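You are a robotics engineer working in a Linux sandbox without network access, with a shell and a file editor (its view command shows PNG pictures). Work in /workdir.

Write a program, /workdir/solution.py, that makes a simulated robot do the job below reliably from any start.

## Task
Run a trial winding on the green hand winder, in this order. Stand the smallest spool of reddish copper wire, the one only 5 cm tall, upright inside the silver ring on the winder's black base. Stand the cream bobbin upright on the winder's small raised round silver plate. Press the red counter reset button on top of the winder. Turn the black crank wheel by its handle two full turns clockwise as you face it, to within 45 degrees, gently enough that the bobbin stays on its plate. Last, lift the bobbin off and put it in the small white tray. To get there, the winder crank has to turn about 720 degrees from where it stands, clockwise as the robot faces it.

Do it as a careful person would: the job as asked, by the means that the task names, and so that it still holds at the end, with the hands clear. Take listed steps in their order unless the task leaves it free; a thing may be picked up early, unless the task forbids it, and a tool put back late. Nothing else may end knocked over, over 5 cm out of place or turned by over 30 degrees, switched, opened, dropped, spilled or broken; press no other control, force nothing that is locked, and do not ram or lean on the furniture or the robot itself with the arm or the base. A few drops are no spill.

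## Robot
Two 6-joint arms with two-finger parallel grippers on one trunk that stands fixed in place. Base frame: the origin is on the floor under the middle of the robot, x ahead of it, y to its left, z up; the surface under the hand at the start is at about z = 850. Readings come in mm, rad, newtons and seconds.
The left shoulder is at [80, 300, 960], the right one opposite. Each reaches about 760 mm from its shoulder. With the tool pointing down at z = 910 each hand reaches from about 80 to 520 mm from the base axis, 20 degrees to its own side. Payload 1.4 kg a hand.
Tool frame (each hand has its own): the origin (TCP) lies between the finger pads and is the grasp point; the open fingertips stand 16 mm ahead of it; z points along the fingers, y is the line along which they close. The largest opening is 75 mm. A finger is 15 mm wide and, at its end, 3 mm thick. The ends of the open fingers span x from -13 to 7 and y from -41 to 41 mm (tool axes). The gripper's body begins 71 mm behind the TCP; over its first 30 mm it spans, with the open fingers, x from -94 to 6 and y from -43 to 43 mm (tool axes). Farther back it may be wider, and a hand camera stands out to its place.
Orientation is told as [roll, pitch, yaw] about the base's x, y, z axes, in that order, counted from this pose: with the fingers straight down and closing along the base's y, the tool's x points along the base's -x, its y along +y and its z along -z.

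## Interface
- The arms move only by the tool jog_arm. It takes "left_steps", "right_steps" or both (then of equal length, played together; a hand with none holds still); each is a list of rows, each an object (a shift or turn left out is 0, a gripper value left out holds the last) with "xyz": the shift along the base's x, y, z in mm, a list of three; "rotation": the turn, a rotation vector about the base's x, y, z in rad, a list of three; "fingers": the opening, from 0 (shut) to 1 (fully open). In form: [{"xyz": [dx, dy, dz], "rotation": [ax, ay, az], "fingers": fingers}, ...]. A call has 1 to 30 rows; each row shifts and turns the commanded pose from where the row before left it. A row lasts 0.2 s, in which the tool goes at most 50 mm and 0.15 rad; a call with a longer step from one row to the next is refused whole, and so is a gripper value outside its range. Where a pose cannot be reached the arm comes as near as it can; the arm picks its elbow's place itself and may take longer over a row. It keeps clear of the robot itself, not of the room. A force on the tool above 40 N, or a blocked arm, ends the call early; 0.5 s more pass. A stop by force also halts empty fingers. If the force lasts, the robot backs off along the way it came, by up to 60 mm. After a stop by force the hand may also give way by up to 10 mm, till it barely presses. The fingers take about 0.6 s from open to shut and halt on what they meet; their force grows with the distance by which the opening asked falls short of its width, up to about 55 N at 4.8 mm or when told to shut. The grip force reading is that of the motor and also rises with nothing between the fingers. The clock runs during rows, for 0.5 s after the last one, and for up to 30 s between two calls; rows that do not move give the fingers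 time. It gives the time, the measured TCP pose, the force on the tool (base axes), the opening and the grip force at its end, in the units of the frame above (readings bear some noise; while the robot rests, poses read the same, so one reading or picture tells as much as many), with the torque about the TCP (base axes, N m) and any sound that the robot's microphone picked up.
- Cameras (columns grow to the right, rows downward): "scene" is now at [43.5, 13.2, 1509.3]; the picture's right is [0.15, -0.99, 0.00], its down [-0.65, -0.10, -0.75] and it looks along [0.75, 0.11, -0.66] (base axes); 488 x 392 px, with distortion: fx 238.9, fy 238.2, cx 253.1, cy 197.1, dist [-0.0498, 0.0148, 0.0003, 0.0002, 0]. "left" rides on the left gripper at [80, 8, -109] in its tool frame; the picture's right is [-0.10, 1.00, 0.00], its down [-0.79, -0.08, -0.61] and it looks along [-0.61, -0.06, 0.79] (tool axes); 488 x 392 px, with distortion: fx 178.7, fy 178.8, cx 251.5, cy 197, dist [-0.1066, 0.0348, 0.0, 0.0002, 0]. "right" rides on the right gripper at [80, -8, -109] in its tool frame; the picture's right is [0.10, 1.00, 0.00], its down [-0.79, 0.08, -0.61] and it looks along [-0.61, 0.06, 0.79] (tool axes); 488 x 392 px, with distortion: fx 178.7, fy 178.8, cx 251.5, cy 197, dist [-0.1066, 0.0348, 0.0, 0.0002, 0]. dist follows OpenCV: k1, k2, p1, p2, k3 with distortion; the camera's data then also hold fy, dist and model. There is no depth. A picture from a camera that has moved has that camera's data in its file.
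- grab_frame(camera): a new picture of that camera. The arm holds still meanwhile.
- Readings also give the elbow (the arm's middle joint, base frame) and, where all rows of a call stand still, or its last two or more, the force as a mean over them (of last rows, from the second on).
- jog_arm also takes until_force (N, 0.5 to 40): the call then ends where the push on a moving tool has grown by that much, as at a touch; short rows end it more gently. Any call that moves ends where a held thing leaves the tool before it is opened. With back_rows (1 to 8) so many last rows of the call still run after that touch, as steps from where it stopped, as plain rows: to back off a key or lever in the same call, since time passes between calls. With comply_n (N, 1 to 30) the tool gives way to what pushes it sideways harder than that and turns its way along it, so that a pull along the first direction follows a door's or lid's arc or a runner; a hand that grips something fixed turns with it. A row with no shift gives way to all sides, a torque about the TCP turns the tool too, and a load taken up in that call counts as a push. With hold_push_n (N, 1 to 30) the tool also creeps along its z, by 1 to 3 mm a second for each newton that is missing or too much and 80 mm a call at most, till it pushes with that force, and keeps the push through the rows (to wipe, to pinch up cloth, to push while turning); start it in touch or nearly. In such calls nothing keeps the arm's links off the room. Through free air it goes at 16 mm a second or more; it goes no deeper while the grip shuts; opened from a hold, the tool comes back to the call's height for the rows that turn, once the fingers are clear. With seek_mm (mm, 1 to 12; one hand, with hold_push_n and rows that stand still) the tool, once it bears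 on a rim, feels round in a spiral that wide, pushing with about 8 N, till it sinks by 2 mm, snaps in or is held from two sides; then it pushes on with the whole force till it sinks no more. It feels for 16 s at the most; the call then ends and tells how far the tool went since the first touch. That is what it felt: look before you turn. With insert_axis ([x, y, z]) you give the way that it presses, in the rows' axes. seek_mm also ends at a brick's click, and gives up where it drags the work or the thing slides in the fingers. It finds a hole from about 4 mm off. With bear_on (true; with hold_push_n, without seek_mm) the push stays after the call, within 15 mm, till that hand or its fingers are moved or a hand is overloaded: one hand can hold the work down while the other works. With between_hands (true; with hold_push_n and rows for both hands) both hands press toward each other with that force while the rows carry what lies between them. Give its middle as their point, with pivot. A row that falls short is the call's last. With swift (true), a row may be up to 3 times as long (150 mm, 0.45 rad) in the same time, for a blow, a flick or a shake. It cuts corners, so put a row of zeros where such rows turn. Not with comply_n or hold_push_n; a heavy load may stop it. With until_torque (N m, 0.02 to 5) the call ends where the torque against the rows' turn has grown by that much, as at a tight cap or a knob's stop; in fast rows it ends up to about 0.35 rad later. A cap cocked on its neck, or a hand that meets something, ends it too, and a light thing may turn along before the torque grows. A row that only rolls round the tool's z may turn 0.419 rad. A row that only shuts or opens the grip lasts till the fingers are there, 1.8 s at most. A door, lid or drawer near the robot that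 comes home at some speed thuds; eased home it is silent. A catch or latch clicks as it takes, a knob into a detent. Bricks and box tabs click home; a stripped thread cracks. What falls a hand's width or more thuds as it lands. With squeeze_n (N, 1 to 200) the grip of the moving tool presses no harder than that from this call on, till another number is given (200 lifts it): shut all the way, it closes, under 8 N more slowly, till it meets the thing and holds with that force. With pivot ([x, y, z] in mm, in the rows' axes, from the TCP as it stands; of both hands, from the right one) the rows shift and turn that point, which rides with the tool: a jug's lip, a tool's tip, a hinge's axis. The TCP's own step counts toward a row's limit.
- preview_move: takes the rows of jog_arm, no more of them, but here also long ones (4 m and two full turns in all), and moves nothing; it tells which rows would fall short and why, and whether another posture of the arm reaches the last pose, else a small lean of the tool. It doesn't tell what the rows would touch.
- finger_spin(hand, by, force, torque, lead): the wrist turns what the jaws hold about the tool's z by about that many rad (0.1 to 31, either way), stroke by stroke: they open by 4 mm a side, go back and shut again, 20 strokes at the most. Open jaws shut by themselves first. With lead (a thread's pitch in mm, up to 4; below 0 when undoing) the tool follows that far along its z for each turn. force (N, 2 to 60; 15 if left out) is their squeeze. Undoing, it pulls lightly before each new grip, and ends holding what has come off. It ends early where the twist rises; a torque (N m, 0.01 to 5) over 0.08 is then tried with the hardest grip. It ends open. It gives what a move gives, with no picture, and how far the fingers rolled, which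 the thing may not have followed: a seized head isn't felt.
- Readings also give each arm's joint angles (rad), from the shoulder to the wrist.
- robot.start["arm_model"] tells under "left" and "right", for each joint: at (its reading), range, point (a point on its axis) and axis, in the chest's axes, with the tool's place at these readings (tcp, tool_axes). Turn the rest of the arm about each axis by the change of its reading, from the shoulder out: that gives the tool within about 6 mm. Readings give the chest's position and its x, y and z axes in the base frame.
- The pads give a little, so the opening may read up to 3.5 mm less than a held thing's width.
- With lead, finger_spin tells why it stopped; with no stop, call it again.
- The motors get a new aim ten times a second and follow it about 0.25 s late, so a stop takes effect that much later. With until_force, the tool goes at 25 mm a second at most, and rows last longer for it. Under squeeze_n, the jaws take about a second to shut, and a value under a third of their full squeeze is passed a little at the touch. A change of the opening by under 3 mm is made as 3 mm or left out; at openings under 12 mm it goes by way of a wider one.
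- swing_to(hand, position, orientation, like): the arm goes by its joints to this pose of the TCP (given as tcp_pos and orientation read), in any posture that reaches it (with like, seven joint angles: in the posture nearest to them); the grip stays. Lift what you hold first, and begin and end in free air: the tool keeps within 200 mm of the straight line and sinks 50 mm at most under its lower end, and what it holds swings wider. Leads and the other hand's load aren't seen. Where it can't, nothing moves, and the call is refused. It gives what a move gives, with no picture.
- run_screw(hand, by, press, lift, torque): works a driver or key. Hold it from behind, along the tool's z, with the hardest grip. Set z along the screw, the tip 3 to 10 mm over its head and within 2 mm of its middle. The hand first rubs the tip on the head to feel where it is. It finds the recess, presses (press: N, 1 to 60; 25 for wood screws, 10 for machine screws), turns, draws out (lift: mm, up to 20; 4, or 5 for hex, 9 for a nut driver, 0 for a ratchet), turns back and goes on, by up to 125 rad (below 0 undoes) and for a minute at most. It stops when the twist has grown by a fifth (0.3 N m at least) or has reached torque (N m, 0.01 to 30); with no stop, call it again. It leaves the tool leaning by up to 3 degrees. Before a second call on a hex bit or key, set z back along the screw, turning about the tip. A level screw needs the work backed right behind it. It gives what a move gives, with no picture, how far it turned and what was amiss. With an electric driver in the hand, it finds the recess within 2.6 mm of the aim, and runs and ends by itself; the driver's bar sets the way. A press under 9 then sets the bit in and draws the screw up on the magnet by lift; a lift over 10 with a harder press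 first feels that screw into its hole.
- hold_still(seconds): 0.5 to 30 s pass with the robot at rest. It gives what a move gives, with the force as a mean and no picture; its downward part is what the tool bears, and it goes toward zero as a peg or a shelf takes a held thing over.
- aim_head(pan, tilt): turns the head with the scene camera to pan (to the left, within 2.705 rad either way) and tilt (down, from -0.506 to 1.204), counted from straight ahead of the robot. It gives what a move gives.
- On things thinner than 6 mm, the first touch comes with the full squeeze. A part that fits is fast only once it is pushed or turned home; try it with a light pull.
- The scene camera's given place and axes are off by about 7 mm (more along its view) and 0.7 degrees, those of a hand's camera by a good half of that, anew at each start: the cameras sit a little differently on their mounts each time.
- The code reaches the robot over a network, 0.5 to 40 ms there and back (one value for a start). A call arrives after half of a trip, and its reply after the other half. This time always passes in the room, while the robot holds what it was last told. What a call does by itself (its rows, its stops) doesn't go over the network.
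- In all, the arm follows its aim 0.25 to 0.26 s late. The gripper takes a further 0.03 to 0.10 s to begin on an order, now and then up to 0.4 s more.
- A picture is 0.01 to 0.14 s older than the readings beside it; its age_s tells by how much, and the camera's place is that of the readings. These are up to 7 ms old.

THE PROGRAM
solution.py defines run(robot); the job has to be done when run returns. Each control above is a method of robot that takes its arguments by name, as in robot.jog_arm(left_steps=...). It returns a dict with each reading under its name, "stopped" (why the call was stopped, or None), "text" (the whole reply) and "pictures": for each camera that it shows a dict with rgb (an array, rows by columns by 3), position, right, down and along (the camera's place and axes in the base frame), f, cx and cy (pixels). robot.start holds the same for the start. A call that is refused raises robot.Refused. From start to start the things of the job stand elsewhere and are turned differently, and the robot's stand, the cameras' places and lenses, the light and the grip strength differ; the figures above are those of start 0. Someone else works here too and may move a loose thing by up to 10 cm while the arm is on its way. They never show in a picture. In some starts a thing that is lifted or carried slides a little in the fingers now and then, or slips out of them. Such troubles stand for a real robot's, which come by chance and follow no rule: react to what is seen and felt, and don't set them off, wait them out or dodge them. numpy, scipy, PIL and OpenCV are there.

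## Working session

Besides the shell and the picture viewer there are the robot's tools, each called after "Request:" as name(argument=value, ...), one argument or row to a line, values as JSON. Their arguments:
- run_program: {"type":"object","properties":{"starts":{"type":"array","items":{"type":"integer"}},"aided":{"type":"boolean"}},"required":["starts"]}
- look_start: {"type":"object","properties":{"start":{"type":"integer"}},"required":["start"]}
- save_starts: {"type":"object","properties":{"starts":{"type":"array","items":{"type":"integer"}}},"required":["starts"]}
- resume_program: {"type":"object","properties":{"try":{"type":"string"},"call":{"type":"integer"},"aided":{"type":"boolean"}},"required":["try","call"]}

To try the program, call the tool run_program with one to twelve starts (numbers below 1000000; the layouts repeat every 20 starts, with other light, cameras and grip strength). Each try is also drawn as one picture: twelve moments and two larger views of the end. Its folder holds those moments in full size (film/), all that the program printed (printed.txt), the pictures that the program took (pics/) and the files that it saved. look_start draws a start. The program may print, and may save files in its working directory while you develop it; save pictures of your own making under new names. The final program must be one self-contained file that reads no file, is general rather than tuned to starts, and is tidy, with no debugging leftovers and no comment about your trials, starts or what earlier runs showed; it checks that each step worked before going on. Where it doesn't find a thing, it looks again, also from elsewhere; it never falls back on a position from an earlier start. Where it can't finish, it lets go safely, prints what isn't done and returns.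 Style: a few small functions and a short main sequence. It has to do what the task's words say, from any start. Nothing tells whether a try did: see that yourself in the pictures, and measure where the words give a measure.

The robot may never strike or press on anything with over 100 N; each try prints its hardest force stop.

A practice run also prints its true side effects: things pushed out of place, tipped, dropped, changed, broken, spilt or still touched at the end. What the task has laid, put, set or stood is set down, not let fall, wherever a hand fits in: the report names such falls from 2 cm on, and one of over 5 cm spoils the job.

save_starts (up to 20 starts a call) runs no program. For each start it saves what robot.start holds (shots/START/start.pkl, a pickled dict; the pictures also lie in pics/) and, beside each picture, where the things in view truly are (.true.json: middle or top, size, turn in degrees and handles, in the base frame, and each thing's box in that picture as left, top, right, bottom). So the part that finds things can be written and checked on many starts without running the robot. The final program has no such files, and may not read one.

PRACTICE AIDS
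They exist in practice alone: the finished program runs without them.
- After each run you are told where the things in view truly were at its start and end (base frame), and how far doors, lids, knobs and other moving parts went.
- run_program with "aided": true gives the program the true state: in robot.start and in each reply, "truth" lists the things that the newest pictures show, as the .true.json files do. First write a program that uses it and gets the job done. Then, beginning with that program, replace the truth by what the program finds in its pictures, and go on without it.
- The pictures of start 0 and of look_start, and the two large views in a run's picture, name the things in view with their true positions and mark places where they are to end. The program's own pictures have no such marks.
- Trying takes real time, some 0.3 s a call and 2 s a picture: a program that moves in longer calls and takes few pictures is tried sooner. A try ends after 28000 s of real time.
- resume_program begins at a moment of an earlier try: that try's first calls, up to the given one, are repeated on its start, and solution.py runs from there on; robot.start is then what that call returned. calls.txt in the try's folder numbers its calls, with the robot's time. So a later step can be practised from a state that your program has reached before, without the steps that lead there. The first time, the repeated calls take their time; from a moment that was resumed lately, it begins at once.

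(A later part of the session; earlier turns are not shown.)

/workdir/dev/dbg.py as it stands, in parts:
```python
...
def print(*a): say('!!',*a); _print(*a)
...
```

Request:
run_program(
  starts=[10,11,12,13,14,15,16,17,18,19],
  aided=true,
)

```text
start 10: the program ran to its end; ended at 434 s after 251 calls; force stops 0; side effects: none; picture: runs/020_start10/film.png
truly, at the start (base frame, mm): copper wire spool middle [517.0, -327.0, 875.0], turned -120.0 degrees; spool stand top [690.0, -135.0, 862.0], turned -90.0 degrees; coil bobbin middle [496.0, -11.0, 872.0], turned -92.0 degrees; winder plate top [680.0, 30.0, 912.0], turned -90.0 degrees; winder crank middle [572.0, 194.0, 945.0], turned to 0.0 degrees (shut 0.0, open 360.0); counting tray middle [429.0, -157.0, 867.0], turned -85.0 degrees; winding card middle [460.0, 510.0, 850.0], its own corners [[350.0, 576.0, 850.0], [360.0, 429.0, 850.0], [570.0, 444.0, 850.0], [560.0, 591.0, 850.0]], 100% lying open; bobbins drawer middle [499.0, -650.0, 708.0], slid to 0.0 (shut 0.0, open 390.0); damp stator middle [500.0, -799.0, 886.0], turned -90.0 degrees; wedges drawer middle [499.0, -650.0, 573.0], slid to 0.0 (shut 0.0, open 390.0); winding spindle middle [680.0, 30.0, 908.0], turned to 0.0 degrees (shut 0.0, open 360.0)
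truly, at the end (base frame, mm): copper wire spool middle [691.0, -134.0, 887.0], turned -101.0 degrees; spool stand top [690.0, -135.0, 862.0], turned -90.0 degrees; coil bobbin middle [436.0, -157.0, 877.0], turned -112.0 degrees; winder plate top [680.0, 30.0, 912.0], turned -82.0 degrees; winder crank middle [572.0, 194.0, 945.0], turned to 721.0 degrees (shut 0.0, open 360.0); counting tray middle [429.0, -157.0, 867.0], turned -85.0 degrees; winding card middle [460.0, 510.0, 850.0], its own corners [[350.0, 576.0, 850.0], [360.0, 429.0, 850.0], [570.0, 444.0, 850.0], [560.0, 591.0, 850.0]], 100% lying open; damp stator middle [500.0, -799.0, 886.0], turned -90.0 degrees; bobbins drawer middle [499.0, -650.0, 708.0], slid to 0.0 (shut 0.0, open 390.0)
truly, parts that move: winder crank turns from 0 (shut) to 360 (open) degrees: 0 at the start, 0 to 721 on the way, 721 at the end; bobbins drawer slides from 0 (shut) to 390 (open) mm: 0 at the start, 0 to 0 on the way, 0 at the end; wedges drawer slides from 0 (shut) to 390 (open) mm: 0 at the start, 0 to 0 on the way, 0 at the end; winding spindle turns from 0 (shut) to 360 (open) degrees: 0 at the start, 0 to 5767.9 on the way, 5767.9 at the end; counter reset button slides from 0 (shut) to 4 (open) mm: -0 at the start, -0 to 3.3 on the way, -0 at the end

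start 11: the program ran to its end; ended at 144 s after 125 calls; force stops 0; side effects: none; picture: runs/020_start11/film.png
truly, at the start (base frame, mm): copper wire spool middle [522.0, -92.0, 875.0], turned 148.0 degrees; spool stand top [690.0, -185.0, 862.0], turned -90.0 degrees; coil bobbin middle [493.0, 59.0, 872.0], turned 128.0 degrees; winder plate top [680.0, -20.0, 912.0], turned -90.0 degrees; winder crank middle [572.0, 144.0, 945.0], turned to 0.0 degrees (shut 0.0, open 360.0); counting tray middle [374.0, -113.0, 867.0], turned 44.0 degrees; winding card middle [460.0, 460.0, 850.0], its own corners [[350.0, 526.0, 850.0], [360.0, 379.0, 850.0], [570.0, 394.0, 850.0], [560.0, 541.0, 850.0]], 100% lying open; damp stator middle [500.0, -606.0, 886.0], turned -90.0 degrees; winding spindle middle [680.0, -20.0, 908.0], turned to 0.0 degrees (shut 0.0, open 360.0); bobbins drawer middle [499.0, -700.0, 708.0], slid to 0.0 (shut 0.0, open 390.0)
truly, at the end (base frame, mm): copper wire spool middle [692.0, -185.0, 887.0], turned 146.0 degrees; spool stand top [690.0, -185.0, 862.0], turned -90.0 degrees; coil bobbin middle [494.0, 59.0, 872.0], turned 128.0 degrees; winder plate top [680.0, -20.0, 912.0], turned -90.0 degrees; winder crank middle [572.0, 144.0, 945.0], turned to 0.0 degrees (shut 0.0, open 360.0); counting tray middle [374.0, -113.0, 867.0], turned 44.0 degrees; winding card middle [460.0, 460.0, 850.0], its own corners [[350.0, 526.0, 850.0], [360.0, 379.0, 850.0], [570.0, 394.0, 850.0], [560.0, 541.0, 850.0]], 100% lying open; damp stator middle [500.0, -606.0, 886.0], turned -90.0 degrees; stator middle [500.0, -756.0, 886.0], turned -90.0 degrees; bobbins drawer middle [499.0, -700.0, 708.0], slid to 0.0 (shut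 0.0, open 390.0)
truly, parts that move: winder crank turns from 0 (shut) to 360 (open) degrees: 0 at the start, 0 to 0 on the way, 0 at the end; winding spindle turns from 0 (shut) to 360 (open) degrees: 0 at the start, 0 to 0 on the way, 0 at the end; bobbins drawer slides from 0 (shut) to 390 (open) mm: 0 at the start, 0 to 0 on the way, 0 at the end; counter reset button slides from 0 (shut) to 4 (open) mm: -0 at the start, -0 to -0 on the way, -0 at the end
Trouble: stopped in row 5 (right hand): the held thing left the tool; the commanded pose is now the measured one
Trouble: the bobbin is not in the fingers as it was
Trouble: the bobbin is not in the fingers as it was
Trouble: the bobbin is not in the fingers as it was
Trouble: the bobbin is not in the fingers as it was
Trouble: the bobbin is not in the fingers as it was
Trouble: the bobbin is not in the fingers as it was
Trouble: the bobbin is not in the fingers as it was
Trouble: the bobbin is not in the fingers as it was
Trouble: the bobbin is not in the fingers as it was
Trouble: the bobbin is not in the fingers as it was
Trouble: the bobbin is not in the fingers as it was
Trouble: the bobbin is not in the fingers as it was
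Trouble: the bobbin is not in the fingers as it was
Trouble: the bobbin is not in the fingers as it was
Not done: stand the bobbin on the plate; press the reset button; turn the crank twice; put the bobbin in the tray

start 12: the program ran to its end; ended at 453 s after 263 calls; force stops 0; side effects: none; picture: runs/020_start12/film.png
truly, at the start (base frame, mm): copper wire spool middle [549.0, -135.0, 875.0], turned 41.0 degrees; spool stand top [690.0, -185.0, 862.0], turned -90.0 degrees; coil bobbin middle [497.0, 33.0, 872.0], turned -79.0 degrees; winder plate top [680.0, -20.0, 912.0], turned -90.0 degrees; counter reset button middle [650.0, 95.0, 1047.0], slid to -0.0 (shut 0.0, open 4.0); winder crank middle [572.0, 144.0, 945.0], turned to 0.0 degrees (shut 0.0, open 360.0); counting tray middle [364.0, -26.0, 867.0], turned -20.0 degrees; winding card middle [460.0, 460.0, 850.0], its own corners [[350.0, 526.0, 850.0], [360.0, 379.0, 850.0], [570.0, 394.0, 850.0], [560.0, 541.0, 850.0]], 100% lying open; damp stator middle [500.0, -595.0, 886.0], turned -90.0 degrees; winding spindle middle [680.0, -20.0, 908.0], turned to 0.0 degrees (shut 0.0, open 360.0); bobbins drawer middle [499.0, -700.0, 708.0], slid to 0.0 (shut 0.0, open 390.0)
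truly, at the end (base frame, mm): copper wire spool middle [692.0, -185.0, 887.0], turned 33.0 degrees; spool stand top [690.0, -185.0, 862.0], turned -90.0 degrees; coil bobbin middle [377.0, -16.0, 877.0], turned -140.0 degrees; winder plate top [680.0, -20.0, 912.0], turned -142.0 degrees; counter reset button middle [650.0, 95.0, 1047.0], slid to -0.0 (shut 0.0, open 4.0); winder crank middle [572.0, 144.0, 946.0], turned to 713.5 degrees (shut 0.0, open 360.0); counting tray middle [364.0, -26.0, 867.0], turned -20.0 degrees; winding card middle [460.0, 460.0, 850.0], its own corners [[350.0, 526.0, 850.0], [360.0, 379.0, 850.0], [570.0, 394.0, 850.0], [560.0, 541.0, 850.0]], 100% lying open; damp stator middle [500.0, -595.0, 886.0], turned -90.0 degrees; stator middle [500.0, -745.0, 886.0], turned -90.0 degrees; bobbins drawer middle [499.0, -700.0, 708.0], slid to 0.0 (shut 0.0, open 390.0)
truly, parts that move: counter reset button slides from 0 (shut) to 4 (open) mm: -0 at the start, -0 to 3.5 on the way, -0 at the end; winder crank turns from 0 (shut) to 360 (open) degrees: 0 at the start, 0 to 713.5 on the way, 713.5 at the end; winding spindle turns from 0 (shut) to 360 (open) degrees: 0 at the start, 0 to 5707.7 on the way, 5707.7 at the end; bobbins drawer slides from 0 (shut) to 390 (open) mm: 0 at the start, 0 to 0 on the way, 0 at the end
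Trouble: the right hand finds no free way to [661. -17. 996.]

start 13: the program ran to its end; ended at 126 s after 111 calls; force stops 0; side effects: copper wire spool was let fall 2 cm into its place; picture: runs/020_start13/film.png
truly, at the start (base frame, mm): copper wire spool middle [506.0, -305.0, 875.0], turned -116.0 degrees; spool stand top [690.0, -85.0, 862.0], turned -90.0 degrees; coil bobbin middle [469.0, 7.0, 872.0], turned 112.0 degrees; winder plate top [680.0, 80.0, 912.0], turned -90.0 degrees; winder crank middle [572.0, 244.0, 945.0], turned to 0.0 degrees (shut 0.0, open 360.0); counting tray middle [441.0, -128.0, 867.0], turned 178.0 degrees; bobbins drawer middle [499.0, -600.0, 708.0], slid to 0.0 (shut 0.0, open 390.0); damp stator middle [500.0, -729.0, 886.0], turned -90.0 degrees; winding card middle [460.0, 560.0, 850.0], its own corners [[350.0, 626.0, 850.0], [360.0, 479.0, 850.0], [570.0, 494.0, 850.0], [560.0, 641.0, 850.0]], 100% lying open; winding spindle middle [680.0, 80.0, 908.0], turned to 0.0 degrees (shut 0.0, open 360.0); wedges drawer middle [499.0, -600.0, 573.0], slid to 0.0 (shut 0.0, open 390.0); stator middle [500.0, -879.0, 886.0], turned -90.0 degrees
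truly, at the end (base frame, mm): copper wire spool middle [451.0, -332.0, 875.0], turned -118.0 degrees; spool stand top [690.0, -85.0, 862.0], turned -90.0 degrees; coil bobbin middle [469.0, 7.0, 872.0], turned 112.0 degrees; winder plate top [680.0, 80.0, 912.0], turned -90.0 degrees; winder crank middle [572.0, 244.0, 945.0], turned to 0.0 degrees (shut 0.0, open 360.0); counting tray middle [441.0, -128.0, 867.0], turned 178.0 degrees; winding card middle [460.0, 560.0, 850.0], its own corners [[350.0, 626.0, 850.0], [360.0, 479.0, 850.0], [570.0, 494.0, 850.0], [560.0, 641.0, 850.0]], 100% lying open; damp stator middle [500.0, -729.0, 886.0], turned -90.0 degrees; bobbins drawer middle [499.0, -600.0, 708.0], slid to 0.0 (shut 0.0, open 390.0); stator middle [500.0, -879.0, 886.0], turned -90.0 degrees
truly, parts that move: winder crank turns from 0 (shut) to 360 (open) degrees: 0 at the start, 0 to 0 on the way, 0 at the end; bobbins drawer slides from 0 (shut) to 390 (open) mm: 0 at the start, 0 to 0 on the way, 0 at the end; winding spindle turns from 0 (shut) to 360 (open) degrees: 0 at the start, 0 to 0 on the way, 0 at the end; wedges drawer slides from 0 (shut) to 390 (open) mm: 0 at the start, 0 to 0 on the way, 0 at the end; counter reset button slides from 0 (shut) to 4 (open) mm: -0 at the start, -0 to -0 on the way, -0 at the end
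Trouble: stopped in row 4 (right hand): the held thing left the tool; the commanded pose is now the measured one
Trouble: stopped in row 5 (right hand): the held thing left the tool; the commanded pose is now the measured one
Trouble: the spool is not in the fingers as it was
Trouble: the spool is not in the fingers as it was
Trouble: the spool is not in the fingers as it was
Trouble: the spool is not in the fingers as it was
Trouble: the spool is not in the fingers as it was
Trouble: the spool is not in the fingers as it was
Trouble: the spool is not in the fingers as it was
Trouble: the spool is not in the fingers as it was
Trouble: the spool is not in the fingers as it was
Trouble: the spool is not in the fingers as it was
Trouble: the spool is not in the fingers as it was
Trouble: the spool is not in the fingers as it was
Trouble: the spool is not in the fingers as it was
Not done: stand the spool in the ring; stand the bobbin on the plate; press the reset button; turn the crank twice; put the bobbin in the tray

start 14: the program ran to its end; ended at 433 s after 252 calls; force stops 0; side effects: none; picture: runs/020_start14/film.png
truly, at the start (base frame, mm): copper wire spool middle [552.0, -436.0, 875.0], turned 116.0 degrees; spool stand top [690.0, -235.0, 862.0], turned -90.0 degrees; coil bobbin middle [493.0, -22.0, 872.0], turned -91.0 degrees; winder plate top [680.0, -70.0, 912.0], turned -90.0 degrees; counter reset button middle [650.0, 45.0, 1047.0], slid to -0.0 (shut 0.0, open 4.0); winder crank middle [572.0, 94.0, 945.0], turned to 0.0 degrees (shut 0.0, open 360.0); counting tray middle [389.0, -233.0, 867.0], turned 34.0 degrees; winding card middle [460.0, 410.0, 850.0], its own corners [[350.0, 476.0, 850.0], [360.0,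 329.0, 850.0], [570.0, 344.0, 850.0], [560.0, 491.0, 850.0]], 100% lying open; bobbins drawer middle [499.0, -750.0, 708.0], slid to 0.0 (shut 0.0, open 390.0); damp stator middle [500.0, -832.0, 886.0], turned -90.0 degrees; wedges drawer middle [499.0, -750.0, 573.0], slid to 0.0 (shut 0.0, open 390.0)
truly, at the end (base frame, mm): copper wire spool middle [691.0, -233.0, 887.0], turned 137.0 degrees; spool stand top [690.0, -235.0, 862.0], turned -90.0 degrees; coil bobbin middle [393.0, -232.0, 877.0], turned -179.0 degrees; winder plate top [680.0, -70.0, 912.0], turned -111.0 degrees; counter reset button middle [650.0, 45.0, 1047.0], slid to -0.0 (shut 0.0, open 4.0); winder crank middle [572.0, 94.0, 945.0], turned to 717.3 degrees (shut 0.0, open 360.0); counting tray middle [389.0, -233.0, 867.0], turned 34.0 degrees; winding card middle [460.0, 410.0, 850.0], its own corners [[350.0, 476.0, 850.0], [360.0, 329.0, 850.0], [570.0, 344.0, 850.0], [560.0, 491.0, 850.0]], 100% lying open; damp stator middle [500.0, -832.0, 886.0], turned -90.0 degrees; bobbins drawer middle [499.0, -750.0, 708.0], slid to 0.0 (shut 0.0, open 390.0)
truly, parts that move: counter reset button slides from 0 (shut) to 4 (open) mm: -0 at the start, -0 to 3.5 on the way, -0 at the end; winder crank turns from 0 (shut) to 360 (open) degrees: 0 at the start, 0 to 717.4 on the way, 717.3 at the end; bobbins drawer slides from 0 (shut) to 390 (open) mm: 0 at the start, 0 to 0 on the way, 0 at the end; wedges drawer slides from 0 (shut) to 390 (open) mm: 0 at the start, 0 to 0 on the way, 0 at the end; winding spindle turns from 0 (shut) to 360 (open) degrees: 0 at the start, 0 to 5738.9 on the way, 5738.8 at the end

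start 15: the program ran to its end; ended at 445 s after 260 calls; force stops 0; side effects: none; picture: runs/020_start15/film.png
truly, at the start (base frame, mm): copper wire spool middle [582.0, -393.0, 875.0], turned 100.0 degrees; spool stand top [740.0, -235.0, 862.0], turned -90.0 degrees; coil bobbin middle [519.0, -84.0, 872.0], turned -18.0 degrees; winder plate top [730.0, -70.0, 912.0], turned -90.0 degrees; winder crank middle [622.0, 94.0, 945.0], turned to 0.0 degrees (shut 0.0, open 360.0); counting tray middle [435.0, -312.0, 867.0], turned 9.0 degrees; winding card middle [510.0, 410.0, 850.0], its own corners [[400.0, 476.0, 850.0], [410.0, 329.0, 850.0], [620.0, 344.0, 850.0], [610.0, 491.0, 850.0]], 100% lying open; bobbins drawer middle [549.0, -750.0, 708.0], slid to 0.0 (shut 0.0, open 390.0); damp stator middle [550.0, -876.0, 886.0], turned -90.0 degrees; wedges drawer middle [549.0, -750.0, 573.0], slid to 0.0 (shut 0.0, open 390.0)
truly, at the end (base frame, mm): copper wire spool middle [740.0, -234.0, 887.0], turned 106.0 degrees; spool stand top [740.0, -235.0, 862.0], turned -90.0 degrees; coil bobbin middle [436.0, -314.0, 877.0], turned -109.0 degrees; winder plate top [730.0, -70.0, 912.0], turned -102.0 degrees; winder crank middle [622.0, 94.0, 945.0], turned to 718.4 degrees (shut 0.0, open 360.0); counting tray middle [435.0, -312.0, 867.0], turned 9.0 degrees; winding card middle [510.0, 410.0, 850.0], its own corners [[400.0, 476.0, 850.0], [410.0, 329.0, 850.0], [620.0, 344.0, 850.0], [610.0, 491.0, 850.0]], 100% lying open
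truly, parts that move: winder crank turns from 0 (shut) to 360 (open) degrees: 0 at the start, 0 to 719 on the way, 718.4 at the end; bobbins drawer slides from 0 (shut) to 390 (open) mm: 0 at the start, 0 to 0 on the way, 0 at the end; wedges drawer slides from 0 (shut) to 390 (open) mm: 0 at the start, 0 to 0 on the way, 0 at the end; winding spindle turns from 0 (shut) to 360 (open) degrees: 0 at the start, 0 to 5752 on the way, 5747.6 at the end; counter reset button slides from 0 (shut) to 4 (open) mm: -0 at the start, -0 to -0 on the way, -0 at the end

start 16: the program ran to its end; ended at 479 s after 266 calls; force stops 0; side effects: none; picture: runs/020_start16/film.png
truly, at the start (base frame, mm): copper wire spool middle [539.0, 23.0, 875.0], turned -157.0 degrees; spool stand top [740.0, -135.0, 862.0], turned -90.0 degrees; coil bobbin middle [530.0, 108.0, 872.0], turned 98.0 degrees; winder plate top [730.0, 30.0, 912.0], turned -90.0 degrees; winder crank middle [622.0, 194.0, 945.0], turned to 0.0 degrees (shut 0.0, open 360.0); counting tray middle [392.0, 111.0, 867.0], turned -90.0 degrees; winding card middle [510.0, 510.0, 850.0], its own corners [[400.0, 576.0, 850.0], [410.0, 429.0, 850.0], [620.0, 444.0, 850.0], [610.0, 591.0, 850.0]], 100% lying open; damp stator middle [550.0, -578.0, 886.0], turned -90.0 degrees; bobbins drawer middle [549.0, -650.0, 708.0], slid to 0.0 (shut 0.0, open 390.0); winding spindle middle [730.0, 30.0, 908.0], turned to 0.0 degrees (shut 0.0, open 360.0)
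truly, at the end (base frame, mm): copper wire spool middle [735.0, -138.0, 887.0], turned -178.0 degrees; spool stand top [740.0, -135.0, 862.0], turned -90.0 degrees; coil bobbin middle [391.0, 114.0, 877.0], turned 55.0 degrees; winder plate top [730.0, 30.0, 912.0], turned -114.0 degrees; counter reset button middle [700.0, 145.0, 1047.0], slid to -0.0 (shut 0.0, open 4.0); winder crank middle [622.0, 194.0, 945.0], turned to 717.0 degrees (shut 0.0, open 360.0); counting tray middle [392.0, 111.0, 867.0], turned -90.0 degrees; winding card middle [510.0, 510.0, 850.0], its own corners [[400.0, 576.0, 850.0], [410.0, 429.0, 850.0], [620.0, 444.0, 850.0], [610.0, 591.0, 850.0]], 100% lying open; damp stator middle [550.0, -578.0, 886.0], turned -90.0 degrees; stator middle [550.0, -728.0, 886.0], turned -90.0 degrees; bobbins drawer middle [549.0, -650.0, 708.0], slid to 0.0 (shut 0.0, open 390.0)
truly, parts that move: winder crank turns from 0 (shut) to 360 (open) degrees: 0 at the start, 0 to 717.1 on the way, 717 at the end; bobbins drawer slides from 0 (shut) to 390 (open) mm: 0 at the start, 0 to 0 on the way, 0 at the end; winding spindle turns from 0 (shut) to 360 (open) degrees: 0 at the start, 0 to 5736.7 on the way, 5736.3 at the end; counter reset button slides from 0 (shut) to 4 (open) mm: -0 at the start, -0 to 3.5 on the way, -0 at the end

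start 17: the program ran to its end; ended at 434 s after 253 calls; force stops 0; side effects: none; picture: runs/020_start17/film.png
truly, at the start (base frame, mm): copper wire spool middle [448.0, -180.0, 875.0], turned -105.0 degrees; spool stand top [690.0, -135.0, 862.0], turned -90.0 degrees; coil bobbin middle [434.0, 104.0, 872.0], turned -70.0 degrees; winder plate top [680.0, 30.0, 912.0], turned -90.0 degrees; winder crank middle [572.0, 194.0, 945.0], turned to 0.0 degrees (shut 0.0, open 360.0); counting tray middle [377.0, -42.0, 867.0], turned -141.0 degrees; winding card middle [460.0, 510.0, 850.0], its own corners [[350.0, 576.0, 850.0], [360.0, 429.0, 850.0], [570.0, 444.0, 850.0], [560.0, 591.0, 850.0]], 100% lying open; damp stator middle [500.0, -606.0, 886.0], turned -90.0 degrees; winding spindle middle [680.0, 30.0, 908.0], turned to 0.0 degrees (shut 0.0, open 360.0); bobbins drawer middle [499.0, -650.0, 708.0], slid to 0.0 (shut 0.0, open 390.0)
truly, at the end (base frame, mm): copper wire spool middle [692.0, -135.0, 887.0], turned -84.0 degrees; spool stand top [690.0, -135.0, 862.0], turned -90.0 degrees; coil bobbin middle [377.0, -46.0, 877.0], turned -128.0 degrees; winder plate top [680.0, 30.0, 912.0], turned -106.0 degrees; counter reset button middle [650.0, 145.0, 1047.0], slid to -0.0 (shut 0.0, open 4.0); winder crank middle [572.0, 194.0, 945.0], turned to 718.0 degrees (shut 0.0, open 360.0); counting tray middle [377.0, -42.0, 867.0], turned -141.0 degrees; winding card middle [460.0, 510.0, 850.0], its own corners [[350.0, 576.0, 850.0], [360.0, 429.0, 850.0], [570.0, 444.0, 850.0], [560.0, 591.0, 850.0]], 100% lying open; damp stator middle [500.0, -606.0, 886.0], turned -90.0 degrees; stator middle [500.0, -756.0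, 886.0], turned -90.0 degrees; bobbins drawer middle [499.0, -650.0, 708.0], slid to 0.0 (shut 0.0, open 390.0)
truly, parts that move: winder crank turns from 0 (shut) to 360 (open) degrees: 0 at the start, 0 to 718 on the way, 718 at the end; winding spindle turns from 0 (shut) to 360 (open) degrees: 0 at the start, 0 to 5744.1 on the way, 5744.1 at the end; bobbins drawer slides from 0 (shut) to 390 (open) mm: 0 at the start, 0 to 0 on the way, 0 at the end; counter reset button slides from 0 (shut) to 4 (open) mm: -0 at the start, -0 to 3.5 on the way, -0 at the end

start 18: the program ran to its end; ended at 416 s after 343 calls; force stops 0; side effects: none; picture: runs/020_start18/film.png
truly, at the start (base frame, mm): copper wire spool middle [508.0, -376.0, 875.0], turned 112.0 degrees; spool stand top [740.0, -185.0, 862.0], turned -90.0 degrees; coil bobbin middle [597.0, -102.0, 872.0], turned -136.0 degrees; winder plate top [730.0, -20.0, 912.0], turned -90.0 degrees; winder crank middle [622.0, 144.0, 945.0], turned to 0.0 degrees (shut 0.0, open 360.0); counting tray middle [523.0, -231.0, 867.0], turned 21.0 degrees; winding card middle [510.0, 460.0, 850.0], its own corners [[400.0, 526.0, 850.0], [410.0, 379.0, 850.0], [620.0, 394.0, 850.0], [610.0, 541.0, 850.0]], 100% lying open; bobbins drawer middle [549.0, -700.0, 708.0], slid to 0.0 (shut 0.0, open 390.0); damp stator middle [550.0, -840.0, 886.0], turned -90.0 degrees; wedges drawer middle [549.0, -700.0, 573.0], slid to 0.0 (shut 0.0, open 390.0)
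truly, at the end (base frame, mm): copper wire spool middle [430.0, -81.0, 875.0], turned 180.0 degrees; spool stand top [740.0, -185.0, 862.0], turned -90.0 degrees; coil bobbin middle [597.0, -102.0, 872.0], turned -136.0 degrees; winder plate top [730.0, -20.0, 912.0], turned -90.0 degrees; winder crank middle [622.0, 144.0, 945.0], turned to 0.0 degrees (shut 0.0, open 360.0); counting tray middle [523.0, -231.0, 867.0], turned 21.0 degrees; winding card middle [510.0, 460.0, 850.0], its own corners [[400.0, 526.0, 850.0], [410.0, 379.0, 850.0], [620.0, 394.0, 850.0], [610.0, 541.0, 850.0]], 100% lying open; bobbins drawer middle [549.0, -700.0, 708.0], slid to 0.0 (shut 0.0, open 390.0); damp stator middle [550.0, -840.0, 886.0], turned -90.0 degrees
truly, parts that move: winder crank turns from 0 (shut) to 360 (open) degrees: 0 at the start, 0 to 0 on the way, 0 at the end; bobbins drawer slides from 0 (shut) to 390 (open) mm: 0 at the start, 0 to 0 on the way, 0 at the end; wedges drawer slides from 0 (shut) to 390 (open) mm: 0 at the start, 0 to 0 on the way, 0 at the end; winding spindle turns from 0 (shut) to 360 (open) degrees: 0 at the start, 0 to 0 on the way, 0 at the end; counter reset button slides from 0 (shut) to 4 (open) mm: -0 at the start, -0 to -0 on the way, -0 at the end
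Trouble: the spool is not where it was
Trouble: the spool doesn't come to stand on the ring
Trouble: the spool doesn't come to stand on the ring
Trouble: stopped in row 5 (right hand): the held thing left the tool; the commanded pose is now the measured one
Trouble: the spool is not in the fingers as it was
Trouble: the spool is not in the fingers as it was
Trouble: the spool is not in the fingers as it was
Trouble: the spool is not in the fingers as it was
Trouble: the spool is not in the fingers as it was
Trouble: the spool is not in the fingers as it was
Trouble: the spool is not in the fingers as it was
Trouble: the spool is not in the fingers as it was
Trouble: the spool is not in the fingers as it was
Trouble: the spool is not in the fingers as it was
Trouble: the spool is not in the fingers as it was
Not done: stand the spool in the ring; stand the bobbin on the plate; press the reset button; turn the crank twice; put the bobbin in the tray

start 19: the program ran to its end; ended at 490 s after 323 calls; force stops 0; side effects: none; picture: runs/020_start19/film.png
truly, at the start (base frame, mm): copper wire spool middle [550.0, -301.0, 875.0], turned 176.0 degrees; spool stand top [690.0, -135.0, 862.0], turned -90.0 degrees; coil bobbin middle [394.0, -36.0, 872.0], turned -97.0 degrees; winder plate top [680.0, 30.0, 912.0], turned -90.0 degrees; counter reset button middle [650.0, 145.0, 1047.0], slid to -0.0 (shut 0.0, open 4.0); winder crank middle [572.0, 194.0, 945.0], turned to 0.0 degrees (shut 0.0, open 360.0); counting tray middle [394.0, -238.0, 867.0], turned 127.0 degrees; winding card middle [460.0, 510.0, 850.0], its own corners [[350.0, 576.0, 850.0], [360.0, 429.0, 850.0], [570.0, 444.0, 850.0], [560.0, 591.0, 850.0]], 100% lying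 open; bobbins drawer middle [499.0, -650.0, 708.0], slid to 0.0 (shut 0.0, open 390.0); damp stator middle [500.0, -762.0, 886.0], turned -90.0 degrees; wedges drawer middle [499.0, -650.0, 573.0], slid to 0.0 (shut 0.0, open 390.0); winding spindle middle [680.0, 30.0, 908.0], turned to 0.0 degrees (shut 0.0, open 360.0); stator middle [500.0, -912.0, 886.0], turned -90.0 degrees
truly, at the end (base frame, mm): copper wire spool middle [692.0, -134.0, 887.0], turned -144.0 degrees; spool stand top [690.0, -135.0, 862.0], turned -90.0 degrees; coil bobbin middle [497.0, -60.0, 872.0], turned -116.0 degrees; winder plate top [680.0, 30.0, 912.0], turned -124.0 degrees; winder crank middle [572.0, 194.0, 945.0], turned to 715.8 degrees (shut 0.0, open 360.0); counting tray middle [394.0, -238.0, 867.0], turned 127.0 degrees; winding card middle [460.0, 510.0, 850.0], its own corners [[350.0, 576.0, 850.0], [360.0, 429.0, 850.0], [570.0, 444.0, 850.0], [560.0, 591.0, 850.0]], 100% lying open; damp stator middle [500.0, -762.0, 886.0], turned -90.0 degrees; bobbins drawer middle [499.0, -650.0, 708.0], slid to 0.0 (shut 0.0, open 390.0)
truly, parts that move: counter reset button slides from 0 (shut) to 4 (open) mm: -0 at the start, -0 to 3.5 on the way, -0 at the end; winder crank turns from 0 (shut) to 360 (open) degrees: 0 at the start, 0 to 715.8 on the way, 715.8 at the end; bobbins drawer slides from 0 (shut) to 390 (open) mm: 0 at the start, 0 to 0 on the way, 0 at the end; wedges drawer slides from 0 (shut) to 390 (open) mm: 0 at the start, 0 to 0 on the way, 0 at the end; winding spindle turns from 0 (shut) to 360 (open) degrees: 0 at the start, 0 to 5726.3 on the way, 5726.3 at the end
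Trouble: stopped in row 5 (left hand): the held thing left the tool; the commanded pose is now the measured one
Trouble: the bobbin is not in the fingers as it was
Trouble: the bobbin is not in the fingers as it was
Trouble: the bobbin is not in the fingers as it was
Trouble: the bobbin is not in the fingers as it was
Trouble: the bobbin is not in the fingers as it was
Trouble: the bobbin is not in the fingers as it was
Trouble: the bobbin is not in the fingers as it was
Trouble: the bobbin is not in the fingers as it was
Trouble: the bobbin is not in the fingers as it was
Trouble: the bobbin is not in the fingers as it was
Trouble: the bobbin is not in the fingers as it was
Trouble: the bobbin is not in the fingers as it was
Trouble: the bobbin is not in the fingers as it was
Trouble: the bobbin is not in the fingers as it was
Not done: put the bobbin in the tray
```

```bash
cd /workdir; for s in 11 13 18 19; do echo "--- $s"; grep -n -B7 -A9 "held thing left" runs/020_start$s/log.txt | grep -v "!! Trouble: stopped" | cut -c1-170 | head -42; done
```

```text
--- 11
36-[50 75s] head (-0.1, 0.85) True
37-[52 76s] look right 0.43 tool [455.5  16.  949.4] [15.6 58.3 -0.2] corr [-0.1  1.4  0.7] [0.  0.  0.4]
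38-[52 76s]    see bobbin 0.57 225 shift [-0.3 -1.4  0.6] lean 0.1 err [-1.1 -0.4  0.6] tilt 0 (n52)
39-[55 79s] look right 0.42 tool [489.1  45.7 910.9] [13.9 58.4 -0. ] corr [-2.5  3.  -1.8] [-0.  -0.4 -0.1]
40-[55 79s]    see bobbin 0.63 162 shift [-2.9  1.2 -0.9] lean 0.7 err [-4.   0.8 -0.3] tilt 0 (n55)
41-[58 82s] look right 0.43 tool [489.2  44.7 888.4] [14.1 58.1 -0.1] corr [ 1.3  0.5 -1. ] [-0.   0.1  0.1]
42-[58 82s]    see bobbin 0.60 235 shift [ 1.3  0.9 -1. ] lean 0.7 err [-2.7  1.7 -1.3] tilt 0 (n58)
43:[61 88s] STOP stopped in row 5 (right hand): the held thing left the tool; the commanded pose is now the measured one
45-[61 88s] == free_hands
46-[67 102s] head (-0.1, 0.85) True
47-[67 102s]    find tray 7 0.56
48-[67 102s]    locate tray True [ 374.3 -125.9  867.8] lean 0 err [-2.1  0.5  0.8] tilt 0 (n67)
49-[67 102s] == deliver spool ring
50-[67 102s] == deliver bobbin plate
51-[67 102s] == set_down right plate
52-[69 103s] look right 0.00 tool [ 328.1 -488.7 1021.6] [-35.3  20.1   0.1] corr [-0.  -0.1  0.2] [-0.  0. -0.]
53-[69 103s]    load bobbin 0.07 210 gap 0.0 top in tool [-4.9 -9.2 -0.8] lean 33.9 err [-174.5 -536.9  135.8] tilt 0 (n69)
--- 13
18-[23 42s] look right 0.64 tool [ 506.7 -302.5  919. ] [-0.4 60.8  0.5] corr [ 0.2  0.5 -0.5] [ 0.2  0.2 -0. ]
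19-[23 42s]    see spool 0.54 367 shift [-1.   0.5 -0.1] lean 1.8 err [-2.4 -0.1  0.4] tilt 0 (n23)
20-[26 44s] look right 0.72 tool [ 506.4 -305.2  895.8] [ 0.1 60.8 -0.4] corr [-1.8 -1.6 -0.2] [-0.2  0.1 -0.1]
21-[26 44s]    see spool 0.60 435 shift [-0.9 -1.3  0. ] lean 0.5 err [-3.2 -1.4  0.4] tilt 0 (n26)
22-[29 49s] == set_down right ring
23-[31 50s] look right 0.61 tool [ 505.7 -306.1  935.1] [-0.1 61.1 -0.8] corr [-2.1 -2.8 -0.2] [-0.2  0.1 -0.3]
24-[31 50s]    load spool 0.67 357 gap 55.8 top in tool [-3.8  0.7  2.6] lean 0.5 err [-4.3 -1.9  1.7] tilt 0 (n31)
25:[32 53s] STOP stopped in row 4 (right hand): the held thing left the tool; the commanded pose is now the measured one
27-[32 53s] == free_hands
28-[38 62s] head (-0.1, 0.85) True
29-[38 62s]    locate tray True [ 449.4 -125.1  867.6] lean 0 err [1.4 1.9 0.6] tilt 0 (n38)
30-[38 62s]    find spool 2 0.53
31-[38 62s]    locate spool True [ 480.2 -318.5  875. ] lean 0 err [0.1 2.4 0. ] tilt 0 (n38)
32-[38 62s]    locate bobbin True [476.7   9.9 872. ] lean 0 err [ 1.7  1.7 -0. ] tilt 0 (n38)
33-[38 62s] == deliver spool ring
34-[38 62s] == pick spool ring
35-[42 70s] head (-0.1, 0.85) True
--
37-[42 70s]    locate tray True [ 449.3 -125.2  867.6] lean 0 err [1.3 1.9 0.6] tilt 0 (n42)
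38-[44 71s] look right 0.57 tool [ 433.1 -311.9  954.1] [-26.1  61.2  -0. ] corr [2.6 3.  1.9] [ 0.2 -0.2  0.6]
39-[44 71s]    see spool 0.68 325 shift [-3.2 -3.5  1.4] lean 0.5 err [-3.1 -1.1  1.5] tilt 0 (n44)
40-[47 75s] look right 0.00 tool [ 473.9 -319.6  918.9] [-26.3  61.2  -0.1] corr [ 0.5 -0.   0. ] [ 0.  -0.   0.2]
41-[47 75s]    see spool 0.52 427 shift [-0.  -2.3  0.7] lean 1.4 err [-3.2 -3.5  2.1] tilt 0 (n47)
42-[50 77s] look right 0.00 tool [ 473.3 -323.1  897.8] [-26.6  61.   -0.1] corr [-0.1  0.1 -0.2] [ 0.  0. -0.]
43-[50 77s]    see spool 0.62 432 shift [ 0.1 -0.2 -0.3] lean 0.5 err [-3.1 -3.7  1.8] tilt 0 (n50)
44:[53 82s] STOP stopped in row 5 (right hand): the held thing left the tool; the commanded pose is now the measured one
46-[53 82s] == free_hands
47-[58 91s] head (-0.1, 0.85) True
48-[58 91s]    locate tray True [ 449.3 -125.   867.6] lean 0 err [1.4 2.  0.6] tilt 0 (n58)
49-[58 91s]    locate bobbin True [476.7   9.9 872. ] lean 0 err [1.7 1.8 0. ] tilt 0 (n58)
50-[58 91s] == deliver spool ring
51-[58 91s] == set_down right ring
52-[60 93s] look right 0.00 tool [ 322.9 -494.2  996.9] [-32.4  16.7  -2.1] corr [0.1 0.  0.1] [-0.1  0.1 -0. ]
53-[60 93s]    load spool 0.01 312 gap 0.0 top in tool [-3.8  0.1  1.7] lean 43.3 err [-147.5 -157.6  105. ] tilt 0 (n60)
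54-[60 93s] !! Trouble: the spool is not in the fingers as it was
--- 18
198-[284 365s]    locate bobbin True [596.6 -98.  872. ] lean 0 err [-0.9 -0.5  0. ] tilt 0 (n284)
199-[286 366s] look right 0.48 tool [ 387.6 -108.3  947.1] [30.6 57.6 -0.4] corr [-0.5 -2.3  0. ] [-0.1  0.  -0.3]
200-[286 366s]    see spool 0.66 235 shift [-0.9 -0.8 -0.3] lean 0.5 err [-0.8 -3.9 -3. ] tilt 0 (n286)
201-[289 370s] look right 0.55 tool [427.  -81.7 913.5] [30.6 57.7 -0.2] corr [ 0.  0. -0.] [-0.2 -0.1  0. ]
202-[289 370s]    see spool 0.51 335 shift [ 0.3  0.5 -0.9] lean 0.6 err [-0.5 -3.4 -3.9] tilt 0 (n289)
203-[292 372s] look right 0.53 tool [427.4 -81.1 893.5] [30.8 57.9 -0.1] corr [-0.2  0.9  0.2] [ 0.1 -0.   0.1]
204-[292 372s]    see spool 0.55 320 shift [0.9 0.4 0.1] lean 0.8 err [ 0.4 -3.  -3.8] tilt 0 (n292)
205:[295 378s] STOP stopped in row 5 (right hand): the held thing left the tool; the commanded pose is now the measured one
207-[295 378s] == free_hands
208-[300 388s] head (-0.1, 0.85) True
209-[300 388s]    locate tray True [ 520.9 -226.8  867.7] lean 0 err [-1.8 -0.8  0.7] tilt 0 (n300)
210-[300 388s]    locate bobbin True [596.6 -97.8 872. ] lean 0 err [-0.9 -0.3  0. ] tilt 0 (n300)
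211-[300 388s] == deliver spool ring
212-[300 388s] == set_down right ring
213-[302 389s] look right 0.00 tool [ 320.3 -500.2  989.9] [-34.8  14.8   0.3] corr [ 0.1 -0.2  0.1] [ 0.  -0.  -0.1]
214-[302 389s]    load spool 0.03 400 gap 0.0 top in tool [2.9 3.2 0.8] lean 37.1 err [-119.7 -414.5   95.5] tilt 0 (n302)
215-[302 389s] !! Trouble: the spool is not in the fingers as it was
--- 19
115-[249 426s]    locate tray True [ 384.5 -229.9  867.8] lean 0 err [ 2.1 -2.5  0.8] tilt 0 (n249)
116-[251 428s] look left 0.57 tool [441.9 -15.  945.5] [-39.5  58.1   0.1] corr [-0.4 -0.2  0. ] [ 0.  -0.1  0. ]
117-[251 428s]    see bobbin 0.67 292 shift [ 0.4 -0.2 -0.1] lean 0.2 err [-0.2 -1.1 -0.3] tilt 0 (n251)
118-[254 431s] look left 0.55 tool [475.8 -44.1 912.3] [-40.   57.8  -0.2] corr [0.5 0.7 1.2] [ 0.   0.2 -0.3]
119-[254 431s]    see bobbin 0.61 402 shift [-0.3  1.2  1.1] lean 0.5 err [-0.6  0.1  0.8] tilt 0 (n254)
120-[257 434s] look left 0.50 tool [473.7 -42.2 890.7] [-39.9  57.9  -0. ] corr [-1.9  1.  -0.4] [ 0.  -0.  -0.1]
121-[257 434s]    see bobbin 0.42 412 shift [-3.8  2.  -0.3] lean 1.0 err [-4.3  2.1  0.5] tilt 0 (n257)
122:[260 441s] STOP stopped in row 5 (left hand): the held thing left the tool; the commanded pose is now the measured one
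124-[260 441s] == free_hands
125-[265 451s] head (-0.1, 0.85) True
126-[265 451s]    locate tray True [ 384.  -229.8  867.8] lean 0 err [ 1.6 -2.4  0.8] tilt 0 (n265)
127-[265 451s] == deliver spool ring
128-[265 451s] == deliver bobbin tray
129-[265 451s] == set_down left tray
130-[267 452s] look left 0.31 tool [ 334.5  484.9 1021.9] [35.2 20.5 -1.3] corr [ 3.9 -3.4  2.3] [-0.7 -1.1  0.2]
131-[267 452s]    load bobbin 0.06 182 gap 0.0 top in tool [-3.3 -1.7 -1.6] lean 32.9 err [-160.   529.   136.2] tilt 0 (n267)
132-[267 452s] !! Trouble: the bobbin is not in the fingers as it was
```

```bash
cd /workdir; grep -h "mount" runs/020*/log.txt | awk '{printf "%s; ", $0} END {print ""}' | sed 's/\[[0-9]* [0-9]*s\] mount //g'
```

```text
right True [ 3.  -0.1  1.5]; left True [0.3 0.4 1. ]; right True [5.5 5.5 1.1]; right True [0.4 1.3 8.1]; left True [-1.6  1.4  1.3]; right True [3.8 0.5 4.9]; right True [-1.7  1.9  5.5]; left True [-3.6 -3.1  1.5]; right True [-5.  -2.5  4.2]; left True [ 5.7  3.4 -7.9]; right True [-1.   0.4 -1.4]; left True [-1.4 -0.6  4.1]; right True [-3.6  0.9  5.3]; left True [-2.2 -1.8  2.4]; right True [-7.6 -3.1 10.2]; right True [-1.5 -1.   2.2]; left True [-3.8 -0.7 -0.4]; 
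```

```bash
cd /workdir; cat > dev/slides.py <<'EOF'
import re,sys,glob,numpy as np
np.set_printoptions(precision=1,suppress=True)
for f in sorted(sum([glob.glob(f'/workdir/runs/{a}*/log.txt') for a in sys.argv[1:]],[])):
    o=[];cur=None
    for l in open(f):
        if '== pick' in l: cur=[l.split()[4][0]]; o.append(cur)
        m=re.search(r'load \w+ ([\d.]+) .*top in tool \[([^\]]*)\] lean ([\d.]+)',l)
        if m and cur is not None and float(m[1])>.3:
            v=np.array(m[2].split(),float)
            if len(cur)==1 or np.abs(v-cur[-1]).max()>3: cur.append(v)
        if 'STOP' in l and 'left the tool' in l and cur is not None: cur.append('OUT'); cur=None
    print(f.split('/')[-2],' | '.join(' '.join(str(x) if isinstance(x,str) else '(%.0f,%.0f)'%(x[0],x[2]) for x in c) for c in o))
EOF
python3 dev/slides.py 014 019 020
```

```text
014_start0 s (-4,1) (-11,8) | b (-10,6) | b (-8,4) (-9,4)
014_start1 s (-3,5) | b (-5,4) | b (-3,4) (-6,8) (-1,1)
014_start2 s (-0,1) (-3,5) | b (-5,3) | b (-1,1) (-6,-2) (-11,14) (-11,10)
014_start5 s (-4,3) | b (-7,3) | b | b (-5,8)
019_start2 s (-7,1) | b (-6,4) | b (-9,2)
019_start4 s (-4,5) | b (-5,4) | b (-6,2)
019_start6 s (-4,5) | b (-5,3) | b (-1,3)
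019_start7 s OUT | s (-4,2) | b (-5,3) (2,8) | b (-2,1)
019_start8 s (-3,6) | b (-5,3) | b (-6,3)
019_start9 s (-4,3) | b (-4,3) | b (-4,2)
020_start10 s (-3,4) | b (-3,3) | b (-5,7)
020_start11 s (-6,5) | b OUT
020_start12 s (-3,4) | b (-7,4) | b (-7,-1) (4,-14)
020_start13 s (-4,3) OUT | s OUT
020_start14 s (-4,5) | b (-4,4) | b (-6,-0)
020_start15 s (-4,4) | b (-5,4) | b (-7,2)
020_start16 s (-3,2) | b (1,3) | b (-7,3)
020_start17 s (-4,2) | b (-5,4) | b (-6,1)
020_start18 s | s (-5,3) | s (-4,3) | s (-3,3) | s (-4,3) | s (-5,3) | s (-4,3) | s (-3,3) | s OUT
020_start19 s (-6,5) | b (-5,5) (-3,2) | b (-9,1) (-7,4) | b OUT
```

```bash
cd /workdir; sed -n 1,75p runs/020_start18/log.txt | grep -v "locate\|head" | cut -c1-170; grep -B12 -A3 "no free way" runs/020_start12/log.txt | cut -c1-170
```

```text
[5 12s]    find tray 18 0.65
[5 12s]    find spool 1 0.55
[5 12s]    find bobbin 2 0.77
[5 12s] == deliver spool ring
[5 12s] == pick spool ring
[9 25s] mount right True [-7.6 -3.1 10.2]
[12 28s] look right 0.42 tool [ 441.6  -80.3 1093.4] [24.7 61.3  1.7] corr [-9.6  5.  17.2] [ 3.4 -2.1  0. ]
[14 29s] look right 0.57 tool [ 439.6  -78.6 1091.8] [24.5 61.5  1.4] corr [-2.   1.7 -1.6] [-0.1 -0.4 -0.2]
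[20 40s] look right 0.55 tool [ 454.9 -362.4  952.5] [-9.3 61.2  1. ] corr [1.3 2.5 0.8] [ 0.5 -0.4 -0.1]
[20 40s]    find spool 2 0.58
[20 40s]    see spool 0.27 175 shift None lean 2.9 err [ 47.3 -11.9 -12.1] tilt 0 (n20)
[20 40s] !! Trouble: the spool is not where it was
[20 40s] == free_hands
[26 51s] == deliver spool ring
[26 51s] == pick spool ring
[32 62s] look right 0.51 tool [ 389.9 -349.6  950.4] [-32.5  54.6  -0.4] corr [-0.4  0.1  0.5] [-0.1 -0.  -0.1]
[32 62s]    see spool 0.66 310 shift [ 6.4 -0.7 -0.2] lean 0.5 err [ 4.9 -1.2 -0.2] tilt 0 (n32)
[35 66s] look right 0.00 tool [ 444.8 -356.   919.2] [-33.   55.4   0.1] corr [0. 0. 0.] [-0. -0.  0.]
[35 66s]    see spool 0.60 442 shift [ 0.5 -1.3  0.1] lean 0.6 err [ 5.5 -2.5 -0.1] tilt 0 (n35)
[38 69s] look right 0.00 tool [ 442.2 -358.5  896. ] [-32.7  55.   -0.1] corr [ 0.  -0.1  0. ] [-0. -0. -0.]
[38 69s]    see spool 0.46 367 shift [ 0.2 -0.3  0.1] lean 1.1 err [ 5.7 -2.8 -0.1] tilt 0 (n38)
[41 73s] == set_down right ring
[43 74s] look right 0.45 tool [ 442.7 -358.1  933.2] [-32.5  54.9  -0.1] corr [-2.   0.4 -0.9] [0.  0.4 0.1]
[43 74s]    load spool 0.66 382 gap 55.4 top in tool [-5.   0.5  3.4] lean 0.7 err [ 4.1 -3.3 -0.1] tilt 0 (n43)
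[45 75s] look right 0.54 tool [ 442.4 -358.   934.3] [-32.5  55.   -0.2] corr [-0.3  0.   1. ] [-0.2 -0.  -0. ]
[45 75s]    load spool 0.66 382 gap 55.4 top in tool [-4.9  0.5  3.2] lean 1.0 err [ 3.7 -2.3  1. ] tilt 0 (n45)
[48 82s] look right 0.51 tool [425.1 -88.5 935.6] [29.9 53.1 -0.1] corr [ 0.8 -6.3 -3.7] [-0.8  0.2 -0.7]
[48 82s]    load spool 0.63 362 gap 55.4 top in tool [-4.9  0.5  3.1] lean 0.8 err [-0.3 -1.   0.1] tilt 2 (n48)
[51 85s] look right 0.51 tool [425.1 -83.1 910.7] [30.6 54.1  0.5] corr [-0.3 -0.1 -0.2] [ 0.4  0.1 -0.2]
[51 85s]    load spool 0.57 355 gap 55.4 top in tool [-4.8  0.5  2.8] lean 0.9 err [-1.3 -0.3 -0.5] tilt 1 (n51)
[53 86s] look right 0.52 tool [423.6 -85.2 910.3] [30.7 54.1 -0. ] corr [-1.5 -2.1 -0.4] [-0.4 -0.3  0.1]
[53 86s]    load spool 0.60 360 gap 55.4 top in tool [-4.8  0.6  2.6] lean 0.6 err [-2.8 -2.6  0.2] tilt 1 (n53)
[60 94s] look right 0.49 tool [412.6 -90.9 951.9] [31.2 58.7 -0.3] corr [1.7 3.2 1.8] [ 0.2 -0.   0.5]
[60 94s]    see spool 0.64 345 shift [4.4 1.2 0.1] lean 0.2 err [-0.2 -2.3  0.1] tilt 0 (n60)
[60 94s] == pick spool ring
[66 103s] look right 0.49 tool [ 389.2 -105.6  949.7] [30.6 61.  -0.4] corr [-2.2 -1.4 -1.1] [-0.1 -0.1 -0.1]
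[66 103s]    see spool 0.66 215 shift [-2.  -1.  -0.8] lean 0.4 err [-2.1 -3.3 -0.7] tilt 0 (n66)
[69 107s] look right 0.57 tool [426.6 -83.1 914.3] [30.2 60.5 -0.2] corr [-0.2 -1.5 -0.8] [-0.1  0.  -0.2]
[69 107s]    see spool 0.59 280 shift [-0.6  0.2 -0.5] lean 1.1 err [-2.8 -3.1 -1.2] tilt 0 (n69)
[72 110s] look right 0.50 tool [428.2 -80.5 894. ] [30.9 61.   0.3] corr [-0.4  1.1 -0.1] [ 0.1 -0.1  0.2]
[72 110s]    see spool 0.60 327 shift [ 1.4  0.4 -0.8] lean 0.3 err [-1.3 -2.7 -2. ] tilt 0 (n72)
[75 114s] == set_down right ring
[77 115s] look right 0.49 tool [431.2 -79.7 930.7] [30.9 61.3 -0. ] corr [ 0.1 -1.  -1.9] [-0.4 -0.1 -0.1]
[77 115s]    load spool 0.63 365 gap 55.4 top in tool [-4.   0.5  3.4] lean 0.7 err [-1.4 -2.5 -2.9] tilt 0 (n77)
[79 117s] look right 0.49 tool [431.8 -79.  930.2] [30.9 61.4 -0.1] corr [ 0.6  0.7 -0.5] [ 0.  -0.2  0. ]
[79 117s]    load spool 0.62 360 gap 55.4 top in tool [-4.   0.5  3.3] lean 0.8 err [-0.7 -1.8 -3.4] tilt 0 (n79)
[82 119s] look right 0.51 tool [426.9 -82.6 941.2] [30.6 61.1 -0. ] corr [1.6 0.4 0.5] [ 0.2  0.1 -0. ]
[82 119s]    load spool 0.64 367 gap 55.4 top in tool [-3.9  0.6  3.5] lean 1.0 err [ 0.2 -1.5 -2.6] tilt 1 (n82)
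[85 122s] look right 0.55 tool [424.  -84.8 910.1] [30.4 60.8  0.1] corr [-1.  -2.1 -0.2] [-0.1 -0.  -0.1]
[85 122s]    load spool 0.62 365 gap 55.4 top in tool [-3.9  0.8  3.5] lean 0.9 err [-0.9 -2.5 -3.7] tilt 1 (n85)
[87 123s] look right 0.58 tool [423.4 -86.  909.9] [30.5 60.8  0.1] corr [-0.6 -1.2 -0.2] [-0.  -0.   0.1]
[87 123s]    load spool 0.62 352 gap 55.4 top in tool [-4.   0.8  3.8] lean 1.2 err [-1.4 -3.6 -3. ] tilt 1 (n87)
[94 132s] look right 0.50 tool [409.6 -90.1 949.4] [31.  65.9  0.4] corr [1.1 3.2 0.4] [ 0.4 -0.1  0.2]
[94 132s]    see spool 0.61 262 shift [ 0.5  2.  -2.9] lean 0.8 err [-1.1 -2.5 -2.9] tilt 0 (n94)
[94 132s] == pick spool ring
[100 142s] look right 0.52 tool [ 387.8 -104.9  949.6] [31.3 57.6 -0. ] corr [ 0.1 -0.2  0.9] [0.  0.1 0.3]
[46 66s] == pick bobbin plate
[50 74s] head (-0.1, 0.85) True
[50 74s]    locate tray True [356.9 -18.2 867.6] lean 0 err [3.  2.2 0.6] tilt 0 (n50)
[52 76s] look right 0.42 tool [452.6   5.4 948. ] [73.6 57.7 -0.7] corr [ 1.8 -2.  -1.1] [-0.6 -0.5 -0.3]
[52 76s]    see bobbin 0.58 237 shift [-2.9 -1.4  0.1] lean 0.5 err [-2.1 -1.3  0.1] tilt 0 (n52)
[55 80s] look right 0.50 tool [484.4  32.4 910.8] [75.  57.9  0.1] corr [ 0.6 -0.5 -0.3] [-0.3  0.3  0.1]
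[55 80s]    see bobbin 0.50 237 shift [ 0.3  0.9 -0.3] lean 1.1 err [-1.8 -0.4 -0.2] tilt 0 (n55)
[58 82s] look right 0.43 tool [482.1  34.1 889.7] [74.6 57.9  0.3] corr [-0.5  0.2  0.2] [ 0.1  0.1 -0.1]
[58 82s]    see bobbin 0.49 312 shift [-0.3  1.2  0.4] lean 0.2 err [-2.1  0.8  0.2] tilt 0 (n58)
[61 88s] == set_down right plate
[63 89s] look right 0.46 tool [479.9  34.6 918.4] [74.4 57.   0.7] corr [-0.1  0.7 -0.5] [-0.1 -0.1  0. ]
[63 89s]    load bobbin 0.57 280 gap 54.9 top in tool [-7.1  0.2  4.2] lean 1.7 err [-2.1  1.   0.5] tilt 1 (n63)
[63 89s] !! Trouble: the right hand finds no free way to [661. -17. 996.]
[63 89s] == free_hands
[69 103s] head (-0.1, 0.85) True
[69 103s]    locate tray True [355.2 -19.7 867.7] lean 0 err [1.3 0.7 0.7] tilt 0 (n69)
```

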